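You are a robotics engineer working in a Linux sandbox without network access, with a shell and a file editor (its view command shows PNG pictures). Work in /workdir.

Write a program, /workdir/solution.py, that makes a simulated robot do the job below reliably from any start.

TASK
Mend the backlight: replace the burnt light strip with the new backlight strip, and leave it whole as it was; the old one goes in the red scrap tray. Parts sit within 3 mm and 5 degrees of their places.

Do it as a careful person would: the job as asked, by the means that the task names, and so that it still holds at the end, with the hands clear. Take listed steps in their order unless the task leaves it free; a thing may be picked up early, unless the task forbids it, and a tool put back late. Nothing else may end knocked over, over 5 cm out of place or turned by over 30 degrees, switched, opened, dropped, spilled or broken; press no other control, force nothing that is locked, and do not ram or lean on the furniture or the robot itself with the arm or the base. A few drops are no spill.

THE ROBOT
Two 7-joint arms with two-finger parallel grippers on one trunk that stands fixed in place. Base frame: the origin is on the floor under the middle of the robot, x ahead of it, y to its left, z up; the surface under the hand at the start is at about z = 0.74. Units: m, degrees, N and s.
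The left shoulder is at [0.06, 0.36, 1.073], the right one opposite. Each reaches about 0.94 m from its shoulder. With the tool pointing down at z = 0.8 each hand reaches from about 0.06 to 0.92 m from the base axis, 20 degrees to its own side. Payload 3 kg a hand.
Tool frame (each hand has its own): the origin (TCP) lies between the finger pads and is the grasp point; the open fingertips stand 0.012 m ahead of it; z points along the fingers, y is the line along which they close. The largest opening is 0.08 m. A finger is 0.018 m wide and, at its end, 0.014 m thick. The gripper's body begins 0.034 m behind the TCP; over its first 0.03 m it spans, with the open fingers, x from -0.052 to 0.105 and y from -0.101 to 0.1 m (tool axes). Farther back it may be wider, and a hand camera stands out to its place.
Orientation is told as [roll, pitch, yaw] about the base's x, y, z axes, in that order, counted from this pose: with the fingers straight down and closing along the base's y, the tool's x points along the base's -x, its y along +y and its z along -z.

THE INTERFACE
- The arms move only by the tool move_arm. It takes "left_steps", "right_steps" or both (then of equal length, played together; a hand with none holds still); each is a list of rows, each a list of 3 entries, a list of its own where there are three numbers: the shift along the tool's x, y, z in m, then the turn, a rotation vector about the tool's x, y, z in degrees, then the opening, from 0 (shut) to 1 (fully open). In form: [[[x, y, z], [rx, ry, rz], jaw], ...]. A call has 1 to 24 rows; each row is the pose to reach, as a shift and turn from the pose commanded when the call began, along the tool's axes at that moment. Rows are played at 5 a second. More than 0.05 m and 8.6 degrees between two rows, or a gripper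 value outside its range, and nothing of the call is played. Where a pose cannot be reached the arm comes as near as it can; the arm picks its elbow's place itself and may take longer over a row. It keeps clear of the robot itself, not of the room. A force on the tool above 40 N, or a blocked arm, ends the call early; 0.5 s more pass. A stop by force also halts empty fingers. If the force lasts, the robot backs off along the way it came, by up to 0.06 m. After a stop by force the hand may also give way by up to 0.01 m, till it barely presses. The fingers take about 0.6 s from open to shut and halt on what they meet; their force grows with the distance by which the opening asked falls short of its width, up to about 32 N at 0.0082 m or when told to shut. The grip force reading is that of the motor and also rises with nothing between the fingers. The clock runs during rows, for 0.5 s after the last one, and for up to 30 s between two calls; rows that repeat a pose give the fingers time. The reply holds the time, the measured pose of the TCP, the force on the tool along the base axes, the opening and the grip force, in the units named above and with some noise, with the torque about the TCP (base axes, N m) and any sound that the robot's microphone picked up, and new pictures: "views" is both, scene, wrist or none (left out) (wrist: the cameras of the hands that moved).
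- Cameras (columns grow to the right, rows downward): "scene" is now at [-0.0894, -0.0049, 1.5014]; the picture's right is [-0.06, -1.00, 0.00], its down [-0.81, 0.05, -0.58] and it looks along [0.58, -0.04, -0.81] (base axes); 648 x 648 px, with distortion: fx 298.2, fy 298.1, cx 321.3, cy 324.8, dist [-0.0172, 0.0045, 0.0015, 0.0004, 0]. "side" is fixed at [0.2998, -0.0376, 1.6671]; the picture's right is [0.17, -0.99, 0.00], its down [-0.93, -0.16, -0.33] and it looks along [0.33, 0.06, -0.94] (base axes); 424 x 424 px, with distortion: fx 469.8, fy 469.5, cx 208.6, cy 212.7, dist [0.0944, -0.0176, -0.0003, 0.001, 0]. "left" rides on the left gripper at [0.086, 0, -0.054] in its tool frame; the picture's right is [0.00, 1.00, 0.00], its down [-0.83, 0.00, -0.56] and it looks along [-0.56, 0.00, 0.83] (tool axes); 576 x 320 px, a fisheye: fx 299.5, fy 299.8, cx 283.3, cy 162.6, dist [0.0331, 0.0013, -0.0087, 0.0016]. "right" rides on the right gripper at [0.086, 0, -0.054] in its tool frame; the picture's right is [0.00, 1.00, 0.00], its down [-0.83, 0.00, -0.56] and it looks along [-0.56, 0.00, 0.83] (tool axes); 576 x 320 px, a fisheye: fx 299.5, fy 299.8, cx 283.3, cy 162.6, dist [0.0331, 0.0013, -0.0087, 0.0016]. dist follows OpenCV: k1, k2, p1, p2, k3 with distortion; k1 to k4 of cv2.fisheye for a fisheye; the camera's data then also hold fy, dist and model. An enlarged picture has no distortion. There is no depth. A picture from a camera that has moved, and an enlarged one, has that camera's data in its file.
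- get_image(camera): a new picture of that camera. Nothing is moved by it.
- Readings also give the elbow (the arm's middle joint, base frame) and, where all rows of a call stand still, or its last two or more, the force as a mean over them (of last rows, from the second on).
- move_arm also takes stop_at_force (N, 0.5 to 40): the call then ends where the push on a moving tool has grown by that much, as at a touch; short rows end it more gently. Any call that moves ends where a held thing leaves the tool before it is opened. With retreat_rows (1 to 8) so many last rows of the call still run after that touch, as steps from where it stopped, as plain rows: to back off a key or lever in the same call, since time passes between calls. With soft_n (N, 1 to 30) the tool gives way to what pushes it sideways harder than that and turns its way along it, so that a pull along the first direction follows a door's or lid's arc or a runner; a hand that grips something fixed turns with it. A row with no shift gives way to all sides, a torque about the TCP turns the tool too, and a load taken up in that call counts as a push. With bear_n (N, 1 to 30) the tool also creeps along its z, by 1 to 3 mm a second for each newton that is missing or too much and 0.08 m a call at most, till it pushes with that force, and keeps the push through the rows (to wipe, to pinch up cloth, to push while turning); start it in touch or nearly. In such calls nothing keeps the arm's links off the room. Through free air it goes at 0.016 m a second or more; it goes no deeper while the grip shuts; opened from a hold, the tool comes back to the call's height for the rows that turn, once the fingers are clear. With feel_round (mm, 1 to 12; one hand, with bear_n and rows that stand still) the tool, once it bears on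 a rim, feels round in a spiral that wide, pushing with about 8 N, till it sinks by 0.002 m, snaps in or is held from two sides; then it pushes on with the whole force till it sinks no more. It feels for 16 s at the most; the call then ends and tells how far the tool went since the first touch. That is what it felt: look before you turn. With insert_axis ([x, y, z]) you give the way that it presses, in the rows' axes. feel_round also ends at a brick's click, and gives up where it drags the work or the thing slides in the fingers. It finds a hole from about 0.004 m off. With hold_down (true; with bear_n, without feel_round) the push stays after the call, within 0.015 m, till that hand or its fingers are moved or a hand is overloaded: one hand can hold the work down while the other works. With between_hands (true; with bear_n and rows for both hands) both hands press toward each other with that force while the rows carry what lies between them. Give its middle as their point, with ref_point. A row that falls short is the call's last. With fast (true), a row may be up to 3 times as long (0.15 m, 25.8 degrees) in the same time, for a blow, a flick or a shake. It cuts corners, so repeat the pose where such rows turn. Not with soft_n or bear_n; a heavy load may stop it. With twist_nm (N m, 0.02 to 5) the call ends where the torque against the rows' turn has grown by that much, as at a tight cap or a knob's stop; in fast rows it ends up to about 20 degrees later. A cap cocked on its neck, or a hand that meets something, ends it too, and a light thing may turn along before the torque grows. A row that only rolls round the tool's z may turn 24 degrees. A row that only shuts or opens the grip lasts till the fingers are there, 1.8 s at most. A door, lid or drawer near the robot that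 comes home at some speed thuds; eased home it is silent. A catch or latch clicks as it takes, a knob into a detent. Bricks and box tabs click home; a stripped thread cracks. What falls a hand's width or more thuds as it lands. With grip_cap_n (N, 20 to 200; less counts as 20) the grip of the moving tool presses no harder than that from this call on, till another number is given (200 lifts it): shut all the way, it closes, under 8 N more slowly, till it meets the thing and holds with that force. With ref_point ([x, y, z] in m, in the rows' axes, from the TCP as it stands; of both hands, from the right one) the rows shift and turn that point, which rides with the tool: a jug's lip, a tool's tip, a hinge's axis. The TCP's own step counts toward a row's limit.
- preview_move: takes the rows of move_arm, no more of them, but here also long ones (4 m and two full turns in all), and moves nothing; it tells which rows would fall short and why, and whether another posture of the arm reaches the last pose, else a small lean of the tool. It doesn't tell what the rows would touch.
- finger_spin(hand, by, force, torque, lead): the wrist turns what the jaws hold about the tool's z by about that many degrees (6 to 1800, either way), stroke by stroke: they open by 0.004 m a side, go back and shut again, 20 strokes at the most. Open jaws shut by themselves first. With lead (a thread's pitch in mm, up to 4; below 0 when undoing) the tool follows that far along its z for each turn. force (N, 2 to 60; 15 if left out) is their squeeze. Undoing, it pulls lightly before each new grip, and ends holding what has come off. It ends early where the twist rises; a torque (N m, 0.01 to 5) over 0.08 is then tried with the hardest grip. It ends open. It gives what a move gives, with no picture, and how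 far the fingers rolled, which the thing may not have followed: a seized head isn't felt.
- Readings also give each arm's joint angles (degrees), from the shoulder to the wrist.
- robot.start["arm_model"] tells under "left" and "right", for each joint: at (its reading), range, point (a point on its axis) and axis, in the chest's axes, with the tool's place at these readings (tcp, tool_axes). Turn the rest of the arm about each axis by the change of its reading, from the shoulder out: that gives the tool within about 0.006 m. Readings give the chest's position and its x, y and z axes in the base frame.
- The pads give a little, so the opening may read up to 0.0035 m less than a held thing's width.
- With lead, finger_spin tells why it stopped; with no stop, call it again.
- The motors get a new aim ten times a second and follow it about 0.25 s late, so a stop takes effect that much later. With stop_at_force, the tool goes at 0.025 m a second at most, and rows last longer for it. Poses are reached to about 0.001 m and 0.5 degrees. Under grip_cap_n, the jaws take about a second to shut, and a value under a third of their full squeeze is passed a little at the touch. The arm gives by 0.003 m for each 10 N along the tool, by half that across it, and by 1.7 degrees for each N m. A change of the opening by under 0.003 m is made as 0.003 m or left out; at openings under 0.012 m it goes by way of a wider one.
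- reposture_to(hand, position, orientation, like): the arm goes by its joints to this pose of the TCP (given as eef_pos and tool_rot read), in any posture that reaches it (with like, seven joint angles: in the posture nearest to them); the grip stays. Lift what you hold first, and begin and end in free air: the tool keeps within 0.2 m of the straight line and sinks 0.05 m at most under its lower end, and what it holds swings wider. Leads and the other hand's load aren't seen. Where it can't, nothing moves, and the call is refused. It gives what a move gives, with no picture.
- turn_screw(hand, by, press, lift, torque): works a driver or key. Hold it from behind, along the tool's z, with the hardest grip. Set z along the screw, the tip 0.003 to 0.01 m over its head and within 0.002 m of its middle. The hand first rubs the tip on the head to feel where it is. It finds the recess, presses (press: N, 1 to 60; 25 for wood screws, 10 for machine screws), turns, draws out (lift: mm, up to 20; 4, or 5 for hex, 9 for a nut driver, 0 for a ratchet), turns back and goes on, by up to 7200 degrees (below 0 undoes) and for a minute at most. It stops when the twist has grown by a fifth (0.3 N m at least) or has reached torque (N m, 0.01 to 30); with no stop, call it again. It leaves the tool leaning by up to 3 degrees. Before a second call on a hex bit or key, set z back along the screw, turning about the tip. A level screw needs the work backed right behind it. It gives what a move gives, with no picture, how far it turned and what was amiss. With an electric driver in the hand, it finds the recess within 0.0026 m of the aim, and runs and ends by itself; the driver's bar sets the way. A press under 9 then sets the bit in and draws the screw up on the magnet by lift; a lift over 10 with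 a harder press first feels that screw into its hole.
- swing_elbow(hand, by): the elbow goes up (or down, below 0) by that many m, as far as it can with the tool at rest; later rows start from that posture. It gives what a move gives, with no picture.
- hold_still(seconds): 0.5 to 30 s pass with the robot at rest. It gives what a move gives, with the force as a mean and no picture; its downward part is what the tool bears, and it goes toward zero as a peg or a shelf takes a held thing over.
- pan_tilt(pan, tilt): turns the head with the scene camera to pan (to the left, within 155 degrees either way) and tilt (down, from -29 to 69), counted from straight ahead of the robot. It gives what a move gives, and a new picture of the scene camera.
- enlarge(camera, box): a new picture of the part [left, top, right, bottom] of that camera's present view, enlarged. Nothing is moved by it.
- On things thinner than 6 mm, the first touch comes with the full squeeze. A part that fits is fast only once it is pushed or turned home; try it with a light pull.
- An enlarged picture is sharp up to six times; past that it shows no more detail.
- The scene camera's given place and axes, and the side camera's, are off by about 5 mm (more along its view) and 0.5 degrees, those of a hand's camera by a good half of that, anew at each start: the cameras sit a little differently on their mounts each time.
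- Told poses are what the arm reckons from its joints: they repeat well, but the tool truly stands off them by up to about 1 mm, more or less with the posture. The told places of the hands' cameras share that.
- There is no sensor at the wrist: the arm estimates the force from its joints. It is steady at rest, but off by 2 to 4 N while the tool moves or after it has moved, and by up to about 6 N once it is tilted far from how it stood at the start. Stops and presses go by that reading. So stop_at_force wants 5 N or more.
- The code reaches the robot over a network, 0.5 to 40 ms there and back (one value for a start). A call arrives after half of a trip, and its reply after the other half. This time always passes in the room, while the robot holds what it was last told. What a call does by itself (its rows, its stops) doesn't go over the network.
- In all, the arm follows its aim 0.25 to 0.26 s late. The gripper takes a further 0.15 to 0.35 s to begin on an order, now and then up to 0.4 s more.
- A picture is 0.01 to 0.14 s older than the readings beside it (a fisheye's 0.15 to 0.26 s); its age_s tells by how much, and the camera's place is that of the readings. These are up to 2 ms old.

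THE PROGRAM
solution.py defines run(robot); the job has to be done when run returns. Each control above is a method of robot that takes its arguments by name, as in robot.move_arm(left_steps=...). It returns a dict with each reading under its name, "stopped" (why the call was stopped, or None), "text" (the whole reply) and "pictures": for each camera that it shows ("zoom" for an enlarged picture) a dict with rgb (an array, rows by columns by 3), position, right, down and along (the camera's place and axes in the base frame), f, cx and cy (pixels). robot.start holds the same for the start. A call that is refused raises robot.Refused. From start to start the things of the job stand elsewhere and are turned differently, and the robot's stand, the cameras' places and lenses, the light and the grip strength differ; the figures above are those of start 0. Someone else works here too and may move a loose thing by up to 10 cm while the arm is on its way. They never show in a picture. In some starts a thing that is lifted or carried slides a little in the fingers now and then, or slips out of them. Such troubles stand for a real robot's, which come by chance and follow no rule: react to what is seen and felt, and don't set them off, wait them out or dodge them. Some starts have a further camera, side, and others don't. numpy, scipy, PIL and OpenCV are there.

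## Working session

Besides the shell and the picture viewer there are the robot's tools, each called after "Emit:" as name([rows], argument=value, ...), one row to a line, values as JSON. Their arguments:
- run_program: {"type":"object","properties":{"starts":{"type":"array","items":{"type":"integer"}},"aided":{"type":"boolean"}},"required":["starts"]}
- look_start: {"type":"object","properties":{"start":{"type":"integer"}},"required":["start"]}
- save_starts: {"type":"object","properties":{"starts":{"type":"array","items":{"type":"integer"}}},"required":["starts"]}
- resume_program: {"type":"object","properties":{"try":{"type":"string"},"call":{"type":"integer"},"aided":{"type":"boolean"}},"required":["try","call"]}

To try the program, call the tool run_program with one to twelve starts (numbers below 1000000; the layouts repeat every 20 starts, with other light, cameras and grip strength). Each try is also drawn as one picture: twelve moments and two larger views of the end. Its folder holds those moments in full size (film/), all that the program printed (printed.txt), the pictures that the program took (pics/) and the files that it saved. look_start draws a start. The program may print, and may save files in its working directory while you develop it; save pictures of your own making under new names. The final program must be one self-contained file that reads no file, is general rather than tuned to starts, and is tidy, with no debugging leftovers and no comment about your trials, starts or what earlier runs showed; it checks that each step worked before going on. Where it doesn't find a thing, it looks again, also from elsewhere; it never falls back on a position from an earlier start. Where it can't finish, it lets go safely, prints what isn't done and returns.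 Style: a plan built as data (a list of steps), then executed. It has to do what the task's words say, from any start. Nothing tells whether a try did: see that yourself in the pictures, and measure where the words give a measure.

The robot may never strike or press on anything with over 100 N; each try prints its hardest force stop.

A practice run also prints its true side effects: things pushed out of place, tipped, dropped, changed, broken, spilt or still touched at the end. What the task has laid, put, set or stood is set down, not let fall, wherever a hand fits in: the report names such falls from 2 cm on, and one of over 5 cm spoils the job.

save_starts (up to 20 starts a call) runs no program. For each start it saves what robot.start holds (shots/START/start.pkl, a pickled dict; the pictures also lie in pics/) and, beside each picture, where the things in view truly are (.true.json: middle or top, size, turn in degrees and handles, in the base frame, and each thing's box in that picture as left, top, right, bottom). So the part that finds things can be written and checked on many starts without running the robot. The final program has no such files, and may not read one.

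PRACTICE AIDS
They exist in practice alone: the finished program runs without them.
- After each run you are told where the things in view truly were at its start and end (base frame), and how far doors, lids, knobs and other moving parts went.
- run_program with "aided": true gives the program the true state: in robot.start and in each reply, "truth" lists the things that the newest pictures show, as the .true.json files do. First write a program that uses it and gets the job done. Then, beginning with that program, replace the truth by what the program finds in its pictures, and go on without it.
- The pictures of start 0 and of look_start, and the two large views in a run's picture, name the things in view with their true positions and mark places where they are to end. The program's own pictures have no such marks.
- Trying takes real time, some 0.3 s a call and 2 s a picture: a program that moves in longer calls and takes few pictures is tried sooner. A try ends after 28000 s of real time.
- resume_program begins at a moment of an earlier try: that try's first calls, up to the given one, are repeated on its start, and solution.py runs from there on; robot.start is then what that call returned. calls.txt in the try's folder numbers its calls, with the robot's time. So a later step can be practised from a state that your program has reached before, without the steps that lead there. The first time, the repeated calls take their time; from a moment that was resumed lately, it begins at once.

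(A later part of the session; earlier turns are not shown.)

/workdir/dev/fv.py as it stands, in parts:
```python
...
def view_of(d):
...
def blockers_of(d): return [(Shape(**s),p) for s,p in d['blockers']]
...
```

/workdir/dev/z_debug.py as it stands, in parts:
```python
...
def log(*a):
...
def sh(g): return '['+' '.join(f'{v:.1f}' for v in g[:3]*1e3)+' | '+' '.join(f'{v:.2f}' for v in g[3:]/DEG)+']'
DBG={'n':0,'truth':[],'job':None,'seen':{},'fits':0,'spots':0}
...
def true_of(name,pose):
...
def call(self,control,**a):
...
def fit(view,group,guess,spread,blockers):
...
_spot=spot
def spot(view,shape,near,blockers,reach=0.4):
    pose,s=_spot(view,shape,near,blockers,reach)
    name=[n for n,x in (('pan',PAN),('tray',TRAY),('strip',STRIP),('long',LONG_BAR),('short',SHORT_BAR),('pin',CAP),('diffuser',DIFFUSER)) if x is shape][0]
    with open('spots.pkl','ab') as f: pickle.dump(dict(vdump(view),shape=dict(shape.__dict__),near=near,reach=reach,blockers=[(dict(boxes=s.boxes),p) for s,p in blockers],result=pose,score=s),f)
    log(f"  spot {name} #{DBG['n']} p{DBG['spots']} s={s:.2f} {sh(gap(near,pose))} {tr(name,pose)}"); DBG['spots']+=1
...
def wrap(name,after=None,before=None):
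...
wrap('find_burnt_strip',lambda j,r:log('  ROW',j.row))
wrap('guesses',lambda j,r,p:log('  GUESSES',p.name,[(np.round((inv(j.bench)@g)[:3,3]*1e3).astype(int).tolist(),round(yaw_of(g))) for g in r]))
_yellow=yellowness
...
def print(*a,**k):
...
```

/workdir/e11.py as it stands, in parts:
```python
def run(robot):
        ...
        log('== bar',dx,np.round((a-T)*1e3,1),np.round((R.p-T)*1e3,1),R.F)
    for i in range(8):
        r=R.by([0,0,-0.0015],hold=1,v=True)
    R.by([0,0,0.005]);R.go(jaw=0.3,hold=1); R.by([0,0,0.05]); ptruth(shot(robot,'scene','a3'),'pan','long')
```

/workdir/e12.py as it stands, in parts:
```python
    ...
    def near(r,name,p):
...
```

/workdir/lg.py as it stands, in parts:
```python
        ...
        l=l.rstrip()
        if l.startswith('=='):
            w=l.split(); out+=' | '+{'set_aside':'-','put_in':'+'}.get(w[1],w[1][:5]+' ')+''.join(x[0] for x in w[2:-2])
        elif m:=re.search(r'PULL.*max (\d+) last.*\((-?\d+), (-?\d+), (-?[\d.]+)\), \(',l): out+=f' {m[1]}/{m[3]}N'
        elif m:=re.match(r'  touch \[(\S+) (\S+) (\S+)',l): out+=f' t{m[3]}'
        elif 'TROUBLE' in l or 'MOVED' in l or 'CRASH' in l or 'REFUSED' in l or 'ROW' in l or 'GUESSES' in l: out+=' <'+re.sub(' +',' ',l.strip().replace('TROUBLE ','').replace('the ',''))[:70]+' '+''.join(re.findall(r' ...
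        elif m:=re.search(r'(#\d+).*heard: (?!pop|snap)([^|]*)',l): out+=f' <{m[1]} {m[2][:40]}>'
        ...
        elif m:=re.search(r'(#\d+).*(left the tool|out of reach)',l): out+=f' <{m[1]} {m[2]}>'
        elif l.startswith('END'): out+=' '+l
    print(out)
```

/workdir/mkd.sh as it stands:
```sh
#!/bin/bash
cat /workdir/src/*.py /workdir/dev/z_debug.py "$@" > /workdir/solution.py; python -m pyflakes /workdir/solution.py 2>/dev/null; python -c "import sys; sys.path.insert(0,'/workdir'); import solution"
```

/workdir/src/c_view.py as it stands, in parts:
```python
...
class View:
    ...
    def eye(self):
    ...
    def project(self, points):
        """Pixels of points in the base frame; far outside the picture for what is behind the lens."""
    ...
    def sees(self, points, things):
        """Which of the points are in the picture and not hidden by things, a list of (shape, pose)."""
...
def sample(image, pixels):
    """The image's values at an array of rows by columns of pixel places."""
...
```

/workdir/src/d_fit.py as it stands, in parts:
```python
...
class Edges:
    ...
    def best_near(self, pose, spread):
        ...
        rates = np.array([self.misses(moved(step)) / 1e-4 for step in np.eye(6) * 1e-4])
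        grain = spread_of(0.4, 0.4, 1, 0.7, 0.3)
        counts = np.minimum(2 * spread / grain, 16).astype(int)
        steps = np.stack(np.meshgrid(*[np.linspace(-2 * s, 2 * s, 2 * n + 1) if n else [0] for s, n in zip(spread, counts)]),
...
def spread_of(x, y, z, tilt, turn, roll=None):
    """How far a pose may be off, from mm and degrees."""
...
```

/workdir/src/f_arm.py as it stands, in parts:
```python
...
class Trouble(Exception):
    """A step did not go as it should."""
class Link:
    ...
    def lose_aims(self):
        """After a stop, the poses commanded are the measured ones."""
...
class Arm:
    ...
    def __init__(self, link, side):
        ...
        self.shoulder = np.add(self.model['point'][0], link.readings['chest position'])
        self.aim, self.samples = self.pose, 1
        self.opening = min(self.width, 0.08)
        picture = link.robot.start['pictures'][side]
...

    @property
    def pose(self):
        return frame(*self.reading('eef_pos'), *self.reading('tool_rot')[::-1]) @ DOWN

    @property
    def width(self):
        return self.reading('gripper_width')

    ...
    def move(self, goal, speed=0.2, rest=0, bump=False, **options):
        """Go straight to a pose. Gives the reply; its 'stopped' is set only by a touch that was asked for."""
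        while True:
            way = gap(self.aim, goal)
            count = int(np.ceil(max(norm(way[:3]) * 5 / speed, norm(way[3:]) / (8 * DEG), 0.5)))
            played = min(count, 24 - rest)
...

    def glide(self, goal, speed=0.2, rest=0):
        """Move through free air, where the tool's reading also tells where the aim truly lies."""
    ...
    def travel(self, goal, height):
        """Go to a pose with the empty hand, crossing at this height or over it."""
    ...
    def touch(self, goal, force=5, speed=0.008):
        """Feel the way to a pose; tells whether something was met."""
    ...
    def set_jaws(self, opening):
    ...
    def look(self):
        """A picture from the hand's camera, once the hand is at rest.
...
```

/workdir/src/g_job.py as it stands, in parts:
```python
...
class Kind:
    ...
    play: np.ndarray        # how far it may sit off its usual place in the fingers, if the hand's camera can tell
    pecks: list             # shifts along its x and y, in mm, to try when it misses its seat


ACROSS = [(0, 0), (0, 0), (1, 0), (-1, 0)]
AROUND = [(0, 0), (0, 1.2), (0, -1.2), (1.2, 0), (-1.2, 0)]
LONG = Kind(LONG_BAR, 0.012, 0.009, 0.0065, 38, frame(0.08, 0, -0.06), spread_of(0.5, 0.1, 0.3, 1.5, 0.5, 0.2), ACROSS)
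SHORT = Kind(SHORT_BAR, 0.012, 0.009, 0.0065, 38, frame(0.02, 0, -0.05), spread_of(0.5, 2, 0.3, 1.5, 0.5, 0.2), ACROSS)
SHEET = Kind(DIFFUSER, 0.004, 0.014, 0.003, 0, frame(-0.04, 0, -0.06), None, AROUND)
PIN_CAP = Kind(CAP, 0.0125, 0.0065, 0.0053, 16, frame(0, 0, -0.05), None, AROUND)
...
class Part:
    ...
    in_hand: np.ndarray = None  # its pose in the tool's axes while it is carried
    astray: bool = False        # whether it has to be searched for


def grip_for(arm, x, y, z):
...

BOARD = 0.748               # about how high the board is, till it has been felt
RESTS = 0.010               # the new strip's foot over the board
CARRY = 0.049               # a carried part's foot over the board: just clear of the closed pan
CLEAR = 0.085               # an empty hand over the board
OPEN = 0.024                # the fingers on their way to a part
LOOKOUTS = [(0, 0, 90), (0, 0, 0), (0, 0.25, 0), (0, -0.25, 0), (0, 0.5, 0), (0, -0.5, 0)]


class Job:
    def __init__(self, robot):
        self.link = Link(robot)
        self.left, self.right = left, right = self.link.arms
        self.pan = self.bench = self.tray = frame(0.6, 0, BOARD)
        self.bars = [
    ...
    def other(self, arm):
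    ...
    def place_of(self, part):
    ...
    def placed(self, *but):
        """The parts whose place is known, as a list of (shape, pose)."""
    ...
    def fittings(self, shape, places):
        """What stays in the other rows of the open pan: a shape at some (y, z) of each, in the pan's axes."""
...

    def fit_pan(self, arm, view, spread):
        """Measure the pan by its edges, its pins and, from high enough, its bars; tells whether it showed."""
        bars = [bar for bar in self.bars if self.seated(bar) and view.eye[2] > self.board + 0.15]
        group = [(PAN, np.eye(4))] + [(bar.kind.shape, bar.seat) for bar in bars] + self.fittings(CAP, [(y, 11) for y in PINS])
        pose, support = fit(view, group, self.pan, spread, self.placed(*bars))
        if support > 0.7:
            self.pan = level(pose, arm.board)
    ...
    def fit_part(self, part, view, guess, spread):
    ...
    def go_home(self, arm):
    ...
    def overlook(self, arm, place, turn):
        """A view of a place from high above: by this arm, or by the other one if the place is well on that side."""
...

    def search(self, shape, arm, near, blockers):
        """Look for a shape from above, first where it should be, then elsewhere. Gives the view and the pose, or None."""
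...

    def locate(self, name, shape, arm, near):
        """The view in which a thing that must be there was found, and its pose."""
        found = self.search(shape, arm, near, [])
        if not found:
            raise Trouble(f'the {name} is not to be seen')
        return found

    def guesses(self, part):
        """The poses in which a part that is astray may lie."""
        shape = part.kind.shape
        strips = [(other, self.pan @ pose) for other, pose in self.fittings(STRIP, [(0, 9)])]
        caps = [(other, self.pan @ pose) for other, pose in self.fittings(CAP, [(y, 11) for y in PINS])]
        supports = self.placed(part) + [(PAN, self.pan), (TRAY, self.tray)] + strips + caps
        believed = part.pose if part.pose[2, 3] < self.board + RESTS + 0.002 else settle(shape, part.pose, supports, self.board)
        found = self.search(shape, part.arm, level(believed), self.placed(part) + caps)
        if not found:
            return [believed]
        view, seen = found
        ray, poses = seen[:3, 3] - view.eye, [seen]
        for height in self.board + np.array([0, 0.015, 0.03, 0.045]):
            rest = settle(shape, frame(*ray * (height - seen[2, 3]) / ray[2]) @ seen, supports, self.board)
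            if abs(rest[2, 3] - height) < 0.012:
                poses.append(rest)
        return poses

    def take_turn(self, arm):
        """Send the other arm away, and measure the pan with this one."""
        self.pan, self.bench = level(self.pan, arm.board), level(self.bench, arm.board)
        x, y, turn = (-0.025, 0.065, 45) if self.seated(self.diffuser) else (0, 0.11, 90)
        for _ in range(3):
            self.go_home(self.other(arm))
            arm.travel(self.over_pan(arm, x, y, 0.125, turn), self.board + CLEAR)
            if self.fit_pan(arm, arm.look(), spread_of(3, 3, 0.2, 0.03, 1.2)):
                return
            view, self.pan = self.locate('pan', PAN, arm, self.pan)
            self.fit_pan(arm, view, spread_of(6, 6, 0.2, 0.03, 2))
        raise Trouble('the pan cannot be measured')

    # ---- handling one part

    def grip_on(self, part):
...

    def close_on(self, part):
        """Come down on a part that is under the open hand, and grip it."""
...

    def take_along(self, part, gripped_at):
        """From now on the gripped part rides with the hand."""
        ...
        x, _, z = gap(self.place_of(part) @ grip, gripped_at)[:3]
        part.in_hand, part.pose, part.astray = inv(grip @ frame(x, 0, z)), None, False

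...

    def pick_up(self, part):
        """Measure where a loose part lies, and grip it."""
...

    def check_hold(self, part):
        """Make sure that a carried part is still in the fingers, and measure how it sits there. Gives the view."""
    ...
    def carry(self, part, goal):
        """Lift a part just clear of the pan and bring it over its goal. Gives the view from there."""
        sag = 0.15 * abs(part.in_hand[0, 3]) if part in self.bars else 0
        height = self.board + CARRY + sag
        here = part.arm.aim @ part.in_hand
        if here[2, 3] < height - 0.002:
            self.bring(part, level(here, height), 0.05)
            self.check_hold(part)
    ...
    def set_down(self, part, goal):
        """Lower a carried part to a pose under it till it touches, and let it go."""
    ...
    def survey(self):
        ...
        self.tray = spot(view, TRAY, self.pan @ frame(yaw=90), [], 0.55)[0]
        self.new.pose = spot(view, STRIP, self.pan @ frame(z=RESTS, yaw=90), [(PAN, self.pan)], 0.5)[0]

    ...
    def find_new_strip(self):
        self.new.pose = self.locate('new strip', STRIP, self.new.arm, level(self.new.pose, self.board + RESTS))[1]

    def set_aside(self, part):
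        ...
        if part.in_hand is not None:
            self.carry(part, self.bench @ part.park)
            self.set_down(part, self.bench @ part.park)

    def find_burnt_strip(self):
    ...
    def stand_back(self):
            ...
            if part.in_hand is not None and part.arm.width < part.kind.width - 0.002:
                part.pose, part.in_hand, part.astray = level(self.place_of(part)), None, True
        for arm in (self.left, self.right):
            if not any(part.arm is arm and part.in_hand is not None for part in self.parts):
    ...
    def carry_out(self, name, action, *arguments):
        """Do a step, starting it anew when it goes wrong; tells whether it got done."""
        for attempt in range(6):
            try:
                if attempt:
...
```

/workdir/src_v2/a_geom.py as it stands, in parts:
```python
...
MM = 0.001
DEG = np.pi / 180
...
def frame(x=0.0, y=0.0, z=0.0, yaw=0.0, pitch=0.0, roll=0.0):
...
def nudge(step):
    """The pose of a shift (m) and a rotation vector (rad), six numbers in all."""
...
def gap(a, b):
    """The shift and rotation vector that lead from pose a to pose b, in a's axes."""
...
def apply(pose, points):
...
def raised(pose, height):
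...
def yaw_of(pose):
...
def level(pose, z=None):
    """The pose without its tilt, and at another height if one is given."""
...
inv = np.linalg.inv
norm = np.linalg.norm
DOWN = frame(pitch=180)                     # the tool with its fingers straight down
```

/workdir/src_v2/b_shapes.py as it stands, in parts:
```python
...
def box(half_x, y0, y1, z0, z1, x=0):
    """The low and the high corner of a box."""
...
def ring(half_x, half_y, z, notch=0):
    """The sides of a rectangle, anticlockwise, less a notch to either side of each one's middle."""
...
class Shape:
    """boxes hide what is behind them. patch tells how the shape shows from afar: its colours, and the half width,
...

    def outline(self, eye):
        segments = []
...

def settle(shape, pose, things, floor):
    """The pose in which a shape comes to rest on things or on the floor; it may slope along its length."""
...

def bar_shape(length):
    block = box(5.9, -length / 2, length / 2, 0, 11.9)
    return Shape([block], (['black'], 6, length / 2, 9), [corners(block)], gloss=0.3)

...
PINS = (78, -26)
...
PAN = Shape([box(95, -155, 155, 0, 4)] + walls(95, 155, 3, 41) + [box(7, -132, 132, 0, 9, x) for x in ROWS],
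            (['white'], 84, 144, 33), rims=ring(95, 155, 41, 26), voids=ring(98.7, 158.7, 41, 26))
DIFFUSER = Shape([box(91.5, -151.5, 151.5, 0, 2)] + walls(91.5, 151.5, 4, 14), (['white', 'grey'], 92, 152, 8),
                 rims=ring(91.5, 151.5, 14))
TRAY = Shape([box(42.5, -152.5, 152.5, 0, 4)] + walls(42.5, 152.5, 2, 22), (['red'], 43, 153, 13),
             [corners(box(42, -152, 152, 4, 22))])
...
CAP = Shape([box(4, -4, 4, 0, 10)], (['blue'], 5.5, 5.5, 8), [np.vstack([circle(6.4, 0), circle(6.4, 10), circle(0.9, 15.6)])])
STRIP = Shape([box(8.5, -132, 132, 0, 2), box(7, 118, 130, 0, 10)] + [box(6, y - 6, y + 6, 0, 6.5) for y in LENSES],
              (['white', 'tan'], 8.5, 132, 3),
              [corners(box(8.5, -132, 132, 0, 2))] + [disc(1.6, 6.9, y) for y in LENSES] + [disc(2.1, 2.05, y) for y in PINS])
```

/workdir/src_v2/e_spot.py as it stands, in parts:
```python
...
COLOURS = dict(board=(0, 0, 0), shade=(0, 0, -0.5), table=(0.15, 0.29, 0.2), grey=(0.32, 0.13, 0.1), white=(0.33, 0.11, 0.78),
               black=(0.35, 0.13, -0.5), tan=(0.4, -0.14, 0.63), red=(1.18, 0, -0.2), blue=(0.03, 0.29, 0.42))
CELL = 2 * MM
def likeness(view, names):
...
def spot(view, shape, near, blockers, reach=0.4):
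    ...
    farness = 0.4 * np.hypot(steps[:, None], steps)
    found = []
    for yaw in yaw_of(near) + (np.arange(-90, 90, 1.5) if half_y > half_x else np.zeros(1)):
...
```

View /workdir/v/a.png

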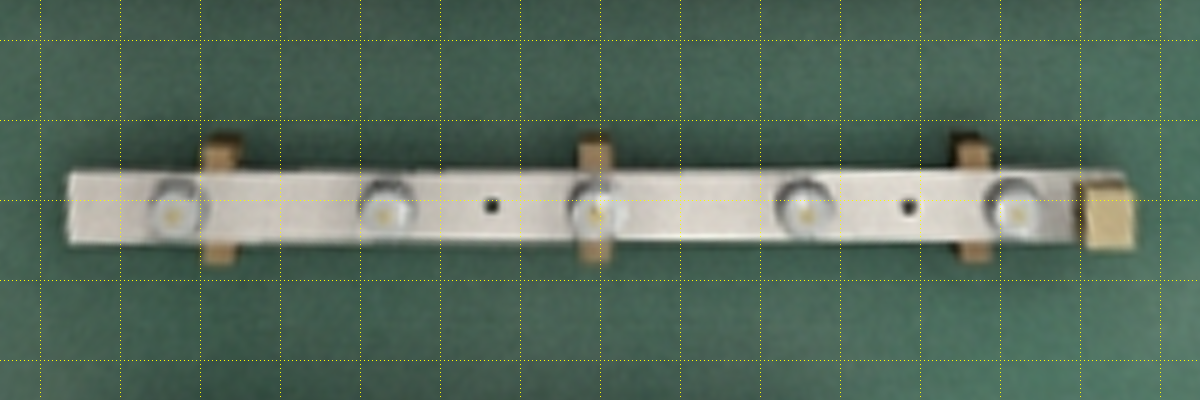

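```bash
cd /workdir && cat > dev/ed.py <<'EOF'
def sub(f,a,b):
    f='/workdir/src/'+f; s=open(f).read(); assert s.count(a)==1,(f,a[:60],s.count(a)); open(f,'w').write(s.replace(a,b))
def between(f,a,b,new):
    """replace from the start of a up to (not including) b"""
    f='/workdir/src/'+f; s=open(f).read(); assert s.count(a)==1,(f,a,s.count(a)); i=s.index(a); j=s.index(b,i+1); open(f,'w').write(s[:i]+new+s[j:])
EOF
python - <<'EOF'
import sys; sys.path.insert(0,'/workdir/dev')
from ed import *
sub('b_shapes.py','''    def outline(self, eye):''','''    @property
    def feet(self):
        """Points, 2.5 mm apart at most, that cover the ground under the shape."""
        xs, ys = (np.linspace(-half, half, int(half / 1.25) + 2) for half in self.patch[1:3])
        return np.stack(np.meshgrid(xs, ys, 0), -1).reshape(-1, 3) * MM

    def outline(self, eye):''')
between('b_shapes.py','def settle(','def bar_shape','''def relief(points, things, floor):
    """The height of the top of what stands at each point: one of things, a list of (shape, pose), or the floor."""
    heights = np.full(len(points), floor)
    for shape, pose in things:
        local, boxes = apply(inv(pose), points)[:, None, :2], np.array(shape.boxes)
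        over = ((local >= boxes[:, 0, :2]) & (local <= boxes[:, 1, :2])).all(2)
        heights = np.maximum(heights, np.max(over * (boxes[:, 1, 2] + pose[2, 3]), 1))
    return heights


def settle(shape, pose, things, floor):
    """The pose in which a shape comes to rest on things or on the floor; it may slope along its length."""
    ground = relief(apply(level(pose), shape.feet), things, floor)
    slopes = np.arange(-20, 20.1, 0.5) if shape.patch[2] > 20 else np.zeros(1)
    heights = np.max(ground - np.outer(np.tan(slopes * DEG), shape.feet[:, 1]), 1)
    best = np.argmin(heights + 0.1 * MM * np.abs(slopes))
    return level(pose, heights[best]) @ frame(roll=slopes[best])


''')
sub('b_shapes.py',"(['black'], 6, length / 2, 9)","(['black', 'slate'], 6, length / 2, 9)")
sub('b_shapes.py','''(['white', 'grey'], 92, 152, 8),
                 rims=ring(91.5, 151.5, 14))''','''(['white', 'grey'], 91.5, 151.5, 8),
                 rims=ring(91.5, 151.5, 14) + ring(87.4, 147.4, 2.1))''')
sub('b_shapes.py','''for y in PINS])
''','''for y in PINS])
RESTS = Shape([box(15, y - 4, y + 4, -10, 0) for y in (-94, 0, 94)], (['tan'], 15, 98, 0))
''')
sub('e_spot.py',"""               black=(0.35, 0.13, -0.5), tan=(0.4, -0.14, 0.63), red=(1.18, 0, -0.2), blue=(0.03, 0.29, 0.42))""",
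"""               black=(0.35, 0.13, -0.6), slate=(0.33, 0.11, -0.2), tan=(0.4, -0.14, 0.63), red=(1.18, 0, -0.2),
               blue=(0.03, 0.29, 0.42))""")
between('e_spot.py','def spot(','    found = []','''def spot(view, shape, near, things, reach=0.15):
    """The level pose within reach of near, and at its height, where the shape shows best; and how well, from 0 to 1.

    What other things hide is left out, and so are those of its colour. Of its two ways round, it gives the nearer."""
    names, half_x, half_y, height = shape.patch
    count = int((np.hypot(half_x, half_y) + 12) * MM / CELL)
    cells = np.moveaxis(np.mgrid[-count:count + 1, -count:count + 1], 0, -1) * CELL / MM
    steps = np.arange(-reach - count * CELL, reach + count * CELL, CELL)
    places = near[:3, 3] + np.stack(np.meshgrid(steps, steps, height * MM, indexing='ij'), -1)[:, :, 0]
    alike = [(other, pose) for other, pose in things if other.patch[0][0] == names[0]]
    seen = view.sees(places, things) & view.sees(2 * places - view.eye, alike)
    signal = (sample(likeness(view, names), view.project(places)) - 0.5) * cv2.erode(seen.astype(np.uint8), np.ones((5, 5)))
    farness = np.hypot(steps[:, None], steps)
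    farness = 0.4 * farness + (farness > reach)
''')

g='g_job.py'
sub(g,'''    astray: bool = False        # whether it has to be searched for
''','''    astray: bool = False        # whether it has to be searched for
    trail: list = ()            # the poses that it passed just before it slipped out of the fingers
''')
between(g,'BOARD = 0.748','class Job','''BOARD = 0.748               # about how high the board is, till it has been felt
BOARD_EDGES = (-0.197, -0.477), (0.135, 0.41)       # in the axes of the pan as first found
CARRY = 0.049               # a carried part's foot over the board: just clear of the closed pan
CLEAR = 0.085               # an empty hand over the board
OPEN = 0.024                # the fingers on their way to a part
SOLES = np.array([(x, side * (12 + out), 12 - (out > 16) * (16 + (out - 16) / 0.6))     # their underside, with a margin
                  for x in range(-10, 11, 2) for side in (-1, 1) for out in range(0, 35, 2)]) * MM
LOOKOUTS = [(0, 0, 90), (0, 0, 0), (0, 0.12, 90), (0, -0.12, 90), (0.12, 0, 0), (-0.12, 0, 0), (0, 0.3, 0), (0, -0.3, 0)]
SHIFTS = sorted(itertools.product(np.arange(-20, 21) * 0.006, np.arange(-25, 26) * 0.012), key=norm)


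''')
sub(g,"self.pan = self.bench = self.tray = frame(0.6, 0, BOARD)","self.pan = self.bench = self.tray = self.rests = frame(0.6, 0, BOARD)")
sub(g,'''    def fit_pan(self''','''    def surroundings(self, part):
        """All that is known to stand on the board, but for this part."""
        inside = self.fittings(STRIP, [(0, 9)]) + self.fittings(CAP, [(y, 11) for y in PINS])
        return (self.placed(part) + [(shape, self.pan @ pose) for shape, pose in inside]
                + [(PAN, self.pan), (TRAY, self.tray), (RESTS, self.rests)])

    def on_board(self, points):
        flat = apply(inv(self.bench), points)[..., :2]
        return np.all((flat > BOARD_EDGES[0]) & (flat < BOARD_EDGES[1]))

    def is_free(self, part, points):
        """Whether these points lie over all that surrounds a part."""
        return np.all(relief(points, self.surroundings(part), 0) < points[:, 2] + 0.0015)

    def has_room(self, part, pose):
        """Whether the open fingers can get round a part that lies at this pose."""
        return self.is_free(part, apply(pose @ part.grip, SOLES))

    def room_near(self, part, pose, sliding=False):
        """The nearest place to a pose where a part can lie and be gripped; with sliding, one that it can slide to."""
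        feet = apply(pose, part.kind.shape.feet)
        for x, y in SHIFTS:
            place, shares = frame(x, y) @ pose, np.linspace(1, 0.25, 7 if sliding else 1)
            if (self.on_board(feet + (x, y, 0)) and self.has_room(part, place)
                    and all(self.is_free(part, feet + (x * share, y * share, 0)) for share in shares)):
                return place
        raise Trouble(f'there is no room for the {part.name}')

    def fit_pan(self''')
between(g,'    def search(self','    def take_turn','''    def locate(self, name, shape, arm, near):
        """Look for a thing from above, first where it should be, then round about. Gives the view and the pose."""
        for x, y, turn in LOOKOUTS:
            centre = frame(x, y) @ near
            for _ in range(2):
                view = self.overlook(arm, centre, turn)
                pose, score = spot(view, shape, centre, [])
                if score < 0.25 or norm(gap(centre, pose)[:2]) < 0.04:
                    break
                centre = frame(*pose[:3, 3], yaw_of(near))
            if score > 0.45:
                return view, pose
        raise Trouble(f'the {name} is not to be seen')

    def candidates(self, part, view, centre):
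        """Where a part that is astray may lie: by its colour if that shows, else by where it was lost."""
        shape, things = part.kind.shape, self.surroundings(part)
        spots = [spot(view, shape, level(centre, self.board + height), things) for height in (0, 0.015, 0.03, 0.045)]
        spots = [plug_ahead(view, pose) if shape is STRIP else pose for pose, score in spots if score > 0.45]
        rests = [(settle(shape, pose, things, self.board), pose) for pose in spots if self.on_board(pose[:3, 3])]
        rests = [rest for rest, pose in rests if abs(rest[2, 3] - pose[2, 3]) < 0.012]
        rests = rests or [settle(shape, pose, things, self.board) for pose in [part.pose, *part.trail]]
        seat = [] if part.seat is None else [self.pan @ part.seat]
        return rests + [pose for pose in seat if any(norm(gap(pose, rest)[:2]) < 0.02 for rest in rests)]

    def track_down(self, part):
        """Look for a part that is astray, first where it was lost, then round about. Gives the likely poses."""
        shape = part.kind.shape
        twins = [(other, pose) for other, pose in self.surroundings(part) if other.patch[0] == shape.patch[0]]
        for x, y, turn in LOOKOUTS:
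            centre = frame(x, y) @ part.pose
            view = self.overlook(part.arm, centre, turn)
            fits = [self.fit_part(part, view, guess, part.kind.doubt) for guess in self.candidates(part, view, centre)]
            poses = [pose for pose, support in sorted(fits, key=lambda result: -result[1])
                     if support > 0.6 and np.mean(relief(apply(pose, shape.feet), twins, 0) > 0) < 0.4]
            if poses:
                return poses
        raise Trouble(f'the {part.name} is not to be seen')

''')
sub(g,'''    pecks: list             # shifts along its x and y, in mm, to try when it misses its seat
''','''    pecks: list             # shifts along its x and y, in mm, to try when it misses its seat

    @property
    def doubt(self):
        """How far a rough guess of its pose may be off."""
        return spread_of(4, 4, 2, 0.01, 0.01) if self.shape is CAP else spread_of(4, 4, 2, 1.5, 1.5, 0.1)
''')
between(g,'    def close_on(self','    def take_along','''    def close_on(self, part, deeper=0.0):
        """Come down on a part that is under the open hand, if need be deeper than usual, and grip it."""
        arm, grip = part.arm, self.place_of(part) @ self.grip_on(part)
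        arm.glide(raised(grip, 0.022))
        if arm.touch(grip, 10, 0.025):
            if arm.pose[2, 3] > grip[2, 3] + 0.007:
                raise Trouble(f'something is in the way of gripping the {part.name}')
        elif deeper:
            arm.touch(raised(grip, -deeper))
        arm.set_jaws(0)
        if abs(arm.width - part.kind.width) > 0.002:
            raise Trouble(f'the {part.name} is not between the fingers')

''')
between(g,'    def pick_up(self','    def check_hold','''    def measure(self, part):
        """Measure from close by where a loose part lies."""
        arm, turn = part.arm, 0.01 if part.kind is PIN_CAP else 1.5
        guesses = self.track_down(part) if part.astray else [part.pose]
        spread = part.kind.doubt if part.astray else spread_of(3, 3, 0.2, 0.1, turn)
        self.go_home(self.other(arm))
        arm.opening = OPEN
        arm.travel(level(guesses[0]) @ part.grip @ part.kind.viewpoint, self.board + CLEAR)
        view = arm.look()
        pose, support = max((self.fit_part(part, view, guess, spread) for guess in guesses), key=lambda result: result[1])
        if support < 0.5:
            part.astray = True
            raise Trouble(f'the {part.name} is not where it was')
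        part.pose = pose if part.astray else level(pose)

    def drag_clear(self, part):
        """Press on a part with shut fingers, and slide it to where they can get round it."""
        arm = part.arm
        shift = (self.room_near(part, raised(part.pose, 0.002), sliding=True) - part.pose)[:2, 3]
        height = relief(np.zeros((1, 3)), [(part.kind.shape, np.eye(4))], 0)[0]
        top = level(part.pose) @ frame(z=height + 0.012) @ DOWN
        arm.opening = 0
        arm.travel(raised(top, 0.012), self.board + CLEAR)
        arm.touch(raised(top, -0.006), 8)
        arm.move(frame(*shift * (1 + 0.004 / max(norm(shift), MM)), -0.001) @ arm.aim, 0.03, bump=True)
        part.pose, part.trail = frame(*shift) @ part.pose, ()

    def pick_up(self, part):
        """Grip a loose part. One that was astray is gripped deep and lifted well, as its height is less sure."""
        self.measure(part)
        rough, part.astray = part.astray, True
        turns = sorted(range(-90, 90, 15), key=abs) if part.kind is PIN_CAP else [0]
        ways = [pose for pose in (part.pose @ frame(yaw=turn) for turn in turns) if self.has_room(part, raised(pose, 0.002))]
        if not ways:
            self.drag_clear(part)
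            raise Trouble(f'the {part.name} had to be slid clear first')
        part.pose = ways[0]
        if part.park is None:
            part.park = inv(self.bench) @ level(part.pose)
        part.arm.glide(raised(part.pose @ part.grip, 0.05))
        self.close_on(part, 0.01 * rough)
        self.take_along(part, part.arm.pose)
        if rough:
            part.arm.glide(raised(part.arm.aim, 0.02), 0.04)

''')
sub(g,'''        height = self.board + CARRY + sag
        here = part.arm.aim @ part.in_hand
''','''        here = part.arm.aim @ part.in_hand
        height = max(self.board + CARRY + sag, here[2, 3])
''')
sub(g,"self.pan @ frame(z=RESTS, yaw=90)","self.pan @ frame(z=0.01, yaw=90)")
sub(g,'''        self.new.pose = self.locate('new strip', STRIP, self.new.arm, level(self.new.pose, self.board + RESTS))[1]
''','''        view, pose = self.locate('new strip', STRIP, self.new.arm, level(self.new.pose, self.board + 0.01))
        self.new.pose = self.rests = plug_ahead(view, pose)
''')
sub(g,'''            self.carry(part, self.bench @ part.park)
            self.set_down(part, self.bench @ part.park)
''','''            goal = self.room_near(part, self.bench @ part.park)
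            self.carry(part, goal)
            self.set_down(part, goal)
''')
sub(g,'''                part.pose, part.in_hand, part.astray = level(self.place_of(part)), None, True
''','''                part.trail = [level(pose @ part.in_hand) for pose in part.arm.trail()]
                part.pose, part.in_hand, part.astray = level(self.place_of(part)), None, True
''')
sub(g,"part.in_hand, part.pose, part.astray = inv(grip @ frame(x, 0, z)), None, False","part.in_hand, part.pose, part.astray, part.trail = inv(grip @ frame(x, 0, z)), None, False, ()")
sub(g,"range(6):\n            try:","range(8):\n            try:")
f='f_arm.py'
sub(f,"self.aim, self.samples = self.pose, 1\n        self.opening","self.aim, self.origin, self.samples = self.pose, self.pose, 1\n        self.opening")
sub(f,"            way = gap(self.aim, goal)\n","            self.origin, way = self.aim, gap(self.aim, goal)\n")
sub(f,'''    def glide(self''','''    def trail(self):
        """The poses that the tool passed on the last 40 mm of its latest move."""
        back = gap(self.pose, self.origin)
        return [self.pose @ nudge(back * length / norm(back[:3])) for length in (0.01, 0.02, 0.03, 0.04) if length < norm(back[:3])]

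    def glide(self''')
EOF
sed -i "s/wrap('guesses'/wrap('track_down'/; s/def spot(view,shape,near,blockers,reach=0.4)/def spot(view,shape,near,blockers,reach=0.15)/" dev/z_debug.py
sed -i "s/blockers=\[(dict(boxes=s.boxes),p) for s,p in blockers\],result=pose,score=s/blockers=[(dict(boxes=s.boxes,patch=s.patch),p) for s,p in blockers],result=pose,score=s/" dev/z_debug.py
./mkd.sh; cat dev/t12.py | head -30
```

```text
import sys,time; sys.path.insert(0,'dev')
from geo1 import *
G=src('a','b','c','d','e'); globals().update(G)
def things(s,c):
    t=json.load(open(f'shots/{s}/pics/000_{c}.true.json')); return t if isinstance(t,list) else t['things']
none=[]
for s in range(0,20,4):
  T=things(s,'scene'); out=f'{s:2}'
  v=View(loadpic(f'shots/{s}/pics/000_scene.png')); t0=time.time()
  for n,shape,z in(('diffuser',PAN,.748),('red scrap',TRAY,.748),('new back',STRIP,.758)):
    t=[t for t in T if n in t['name']][0]
    p,sc=spot(v,shape,frame(.6,0,z),none,.5)
    out+=f" | {sc:.2f} {np.round((p[:2,3]-t['centre'][:2])*1e3).astype(int)} {(yaw_of(p)-t['yaw']-(0 if n=='red scrap' else 90)+90)%180-90:.0f}"
    if shape is STRIP: out+=f' plug {yaw_of(plug_ahead(v,p)):.0f}'
  print(out,f'{time.time()-t0:.1f}s')
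```

```bash
cd /workdir && python - <<'EOF'
import sys; sys.path.insert(0,'/workdir/dev')
from ed import *
sub('g_job.py',"range(8):\n            try:","range(ATTEMPTS):\n            try:")
sub('g_job.py',"CARRY = 0.049 ","ATTEMPTS = 8                # at each step\nCARRY = 0.049 ")
EOF
cat > dev/x_drop.py <<'EOF'

# experiment: let carried parts fall at random moments, go on after failed steps
ATTEMPTS=4
DROP=dict(p=0.55,seed=1,only=None)
_take=Job.take_along
def take_along(self,part,at):
    was=part.astray and part.trail is not None and DBG.get('dropped') is part
    _take(self,part,at)
    if 'rng' not in DBG: DBG['rng']=np.random.default_rng([DROP['seed'],int(abs(sum(self.link.robot.start['pictures']['scene']['position']))*1e6)])
    rng=DBG['rng']; DBG['plan']=None
    if DBG.get('dropped') is not part and rng.random()<DROP['p'] and (not DROP['only'] or any(k in part.name for k in DROP['only'])):
        DBG['plan']=[part,rng.choice(['up','across','down'],p=[.3,.55,.15]),rng.uniform(0.15,1)]
Job.take_along=take_along
_bring=Job.bring
def bring(self,part,pose,speed=0.1):
    arm=part.arm; goal=pose@inv(part.in_hand); d=(goal-arm.aim)[:3,3]; pl=DBG.get('plan')
    phase='across' if norm(d[:2])>0.03 else 'up' if d[2]>0.005 else 'down' if d[2]<-0.004 else None
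    if not pl or pl[0] is not part or pl[1]!=phase: return _bring(self,part,pose,speed)
    DBG['plan']=None; DBG['dropped']=part
    way=gap(arm.aim,goal); count=int(np.ceil(max(norm(way[:3])*5/speed,norm(way[3:])/(8*DEG)))); k=int(np.ceil(count*pl[2]))
    arm.origin=arm.aim
    rows=[[(way[:3]*min(i/count,1)).tolist(),(way[3:]*min(i/count,1)/DEG).tolist(),0 if i<k else (part.kind.width+.008)/.08] for i in range(1,k+3)]
    self.link.call('move_arm',**{arm.side+'_steps':rows[-24:] if len(rows)<=24 else rows[:21]+[r[:2]+[rows[-1][2]] for r in rows[21:24]]})
    self.link.call('move_arm',**{arm.side+'_steps':[[[0,0,0],[0,0,0],0]]*2})
    self.link.lose_aims()
    log('  DROP',part.name,phase,f'{pl[2]:.2f}',np.round((inv(self.bench)@self.place_of(part))[:3,3]*1e3).astype(int).tolist(),round(yaw_of(self.place_of(part))),f"#{DBG['n']}")
    raise Trouble('dropped')
Job.bring=bring
_co=Job.carry_out
def carry_out(self,name,action,*a):
    DBG['dropped']=None
    if not _co(self,name,action,*a):
        log('  GAVE UP',name); DBG['plan']=None
        if any(k in name for k in ('off the diffuser','find the','calib')): return False
        _co(self,'let go',self.give_up)
    return True
Job.carry_out=carry_out
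EOF
cat >> dev/z_debug.py <<'EOF'
_td=Job.track_down
def track_down(self,part):
    try: return _td(self,part)
    finally:
        t=true_of(part.name,part.pose)
        if t: log('  TRUE',part.name,np.round(apply(inv(self.bench),[*t['centre'][:2],t['foot_top_z'][0]])*1e3).astype(int).tolist(),'h',round((t['foot_top_z'][1]-t['foot_top_z'][0])*1e3),'yaw',t['yaw'],'tilt',t['tilt'],'old'*bool(t.get('old')))
Job.track_down=track_down
wrap('drag_clear',lambda j,r,p:log(f"  DRAG F={p.arm.push:.0f} to",np.round((inv(j.bench)@p.pose)[:3,3]*1e3).astype(int).tolist()))
EOF
python - <<'EOF'
s=open('/workdir/lg.py').read()
s=s.replace("or 'GUESSES' in l:","or 'GUESSES' in l or 'DROP' in l or 'TRUE' in l or 'DRAG' in l or 'GAVE' in l:")
s=s.replace("        if l.startswith('=='):","        if 'TROUBLE dropped' in l: continue\n        l=re.sub(r'(right|left|near|far|burnt|new) (rim bar|support pin|strip) ?','',l) if not l.startswith('==') else l\n        l=l.replace('GUESSES','G').replace(', ',',') if 'GUESSES' in l else l\n        if l.startswith('  G '): out+=' <'+l.strip().split('),')[0]+')>'; continue\n        if l.startswith('=='):")
s=s.replace("out+=' '+l\n","out+=' '+l[:10]\n").replace("out+=f' {m[1]}/{m[3]}N'","pass")
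open('/workdir/lg.py','w').write(s)
EOF
./mkd.sh dev/x_drop.py; python dev/t12.py; cat > dev/t18.py <<'EOF'
# offline: diffuser fit after the slip in 25:11, with the inner rim
import sys; sys.path.insert(0,'/workdir/dev')
from fv import *
import time
for run in ('25:11','25:0','25:2','25:4','25:5'):
  F=fits(run)
  for k,d in enumerate(F):
    if abs(np.array(d['group'][0][0]['boxes'])[0][1][0]-.0915)<1e-4:
        v=view_of(d)
        for g,sp in ([(d['guess'],d['spread'])]+([(raised(d['guess'],-.014),spread_of(4,4,2,1.5,1.5,.1))] if run=='25:11' else [])):
            t=time.time(); p,s=fit(v,[(DIFFUSER,np.eye(4))],g,sp,blockers_of(d)); print(run,k,sh(gap(d['result'],p)),f"{d['support']:.2f} -> {s:.2f}",np.round(p[:3,3],4),f'{time.time()-t:.1f}s')
EOF
python dev/t18.py
```

```text
 0 | 0.86 [5 4] 0 | 0.87 [-3  3] 0 | 0.80 [1 3] 0 plug 90 12.8s
 4 | 0.80 [15 10] 0 | 0.88 [7 7] 2 | 0.67 [9 7] 2 plug 92 14.5s
 8 | 0.83 [25  0] 0 | 0.77 [13  5] 0 | 0.77 [21  3] 0 plug 90 14.2s
12 | 0.86 [ 3 -6] 0 | 0.86 [ 5 -6] 0 | 0.66 [ 5 -7] 0 plug 90 12.1s
16 | 0.85 [-1  6] 2 | 0.89 [-5  5] 0 | 0.78 [-5  5] 0 plug 90 17.2s
25:11 23 [0.9 -0.4 13.8 | 0.35 0.03 0.23] 0.94 -> 0.52 [ 0.6461 -0.1007  0.7953] 6.1s
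25:11 23 [0.1 3.5 -3.1 | 0.50 0.01 0.26] 0.94 -> 0.79 [ 0.6453 -0.0969  0.7783] 4.5s
25:11 24 [-13.3 2.6 7.7 | 0.63 -0.03 0.10] 0.87 -> 0.39 [ 0.632  -0.0924  0.7891] 6.6s
25:11 24 [0.0 -1.8 -3.2 | 0.46 -0.04 0.21] 0.87 -> 0.79 [ 0.6453 -0.0968  0.7783] 4.6s
25:11 25 [0.9 -0.4 13.8 | 0.36 0.04 0.24] 0.92 -> 0.52 [ 0.6461 -0.1007  0.7953] 6.5s
25:11 25 [0.1 3.4 -3.1 | 0.51 0.01 0.27] 0.92 -> 0.79 [ 0.6453 -0.097   0.7783] 4.2s
25:0 41 [0.0 0.2 0.1 | 0.02 -0.02 -0.01] 1.00 -> 1.00 [ 0.6844 -0.4806  0.7478] 0.2s
25:2 42 [-0.0 0.0 0.1 | 0.02 -0.01 -0.01] 1.00 -> 1.00 [ 0.5371 -0.3806  0.7476] 0.2s
25:4 41 [0.0 -0.0 0.0 | 0.02 -0.02 -0.02] 1.00 -> 0.78 [ 0.5887 -0.4795  0.7486] 0.1s
25:5 41 [0.0 -0.1 0.1 | 0.02 -0.02 -0.01] 1.00 -> 1.00 [ 0.5871 -0.4778  0.7477] 0.2s
```

```bash
cd /workdir && python - <<'EOF'
import sys; sys.path.insert(0,'/workdir/dev')
from ed import *
sub('d_fit.py',"        grain = spread_of(0.4, 0.4, 1, 0.7, 0.3)\n","        grain = spread_of(0.4, 0.4, 1, 0.7, 0.3) * max(1, (self.view.eye[2] - pose[2, 3]) / 0.2)\n")
sub('g_job.py','''    @property
    def doubt(self):
        """How far a rough guess of its pose may be off."""
        return spread_of(4, 4, 2, 0.01, 0.01) if self.shape is CAP else spread_of(4, 4, 2, 1.5, 1.5, 0.1)
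''','''    def doubt(self, shift, height, slope, turn):
        """A spread for a loose one, in mm and degrees; that of a support pin has no turns."""
        share = 0.01 if self.shape is CAP else 1
        return spread_of(shift, shift, height, slope * share, turn * share, 0.1)
''')
sub('g_job.py',"""            fits = [self.fit_part(part, view, guess, part.kind.doubt) for guess in self.candidates(part, view, centre)]
""","""            fits = [self.fit_part(part, view, guess, spread) for guess in self.candidates(part, view, centre)]
""")
sub('g_job.py','''        shape = part.kind.shape
        twins =''','''        shape, spread = part.kind.shape, part.kind.doubt(4, 2, 1.5, 2)
        twins =''')
sub('g_job.py','''        arm, turn = part.arm, 0.01 if part.kind is PIN_CAP else 1.5
        guesses = self.track_down(part) if part.astray else [part.pose]
        spread = part.kind.doubt if part.astray else spread_of(3, 3, 0.2, 0.1, turn)
''','''        arm = part.arm
        guesses = self.track_down(part) if part.astray else [part.pose]
        spread = part.kind.doubt(3, 2, 1, 1) if part.astray else part.kind.doubt(3, 0.2, 0.1, 1.5)
''')
EOF
./mkd.sh dev/x_drop.py
```

```text
(no output)
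```

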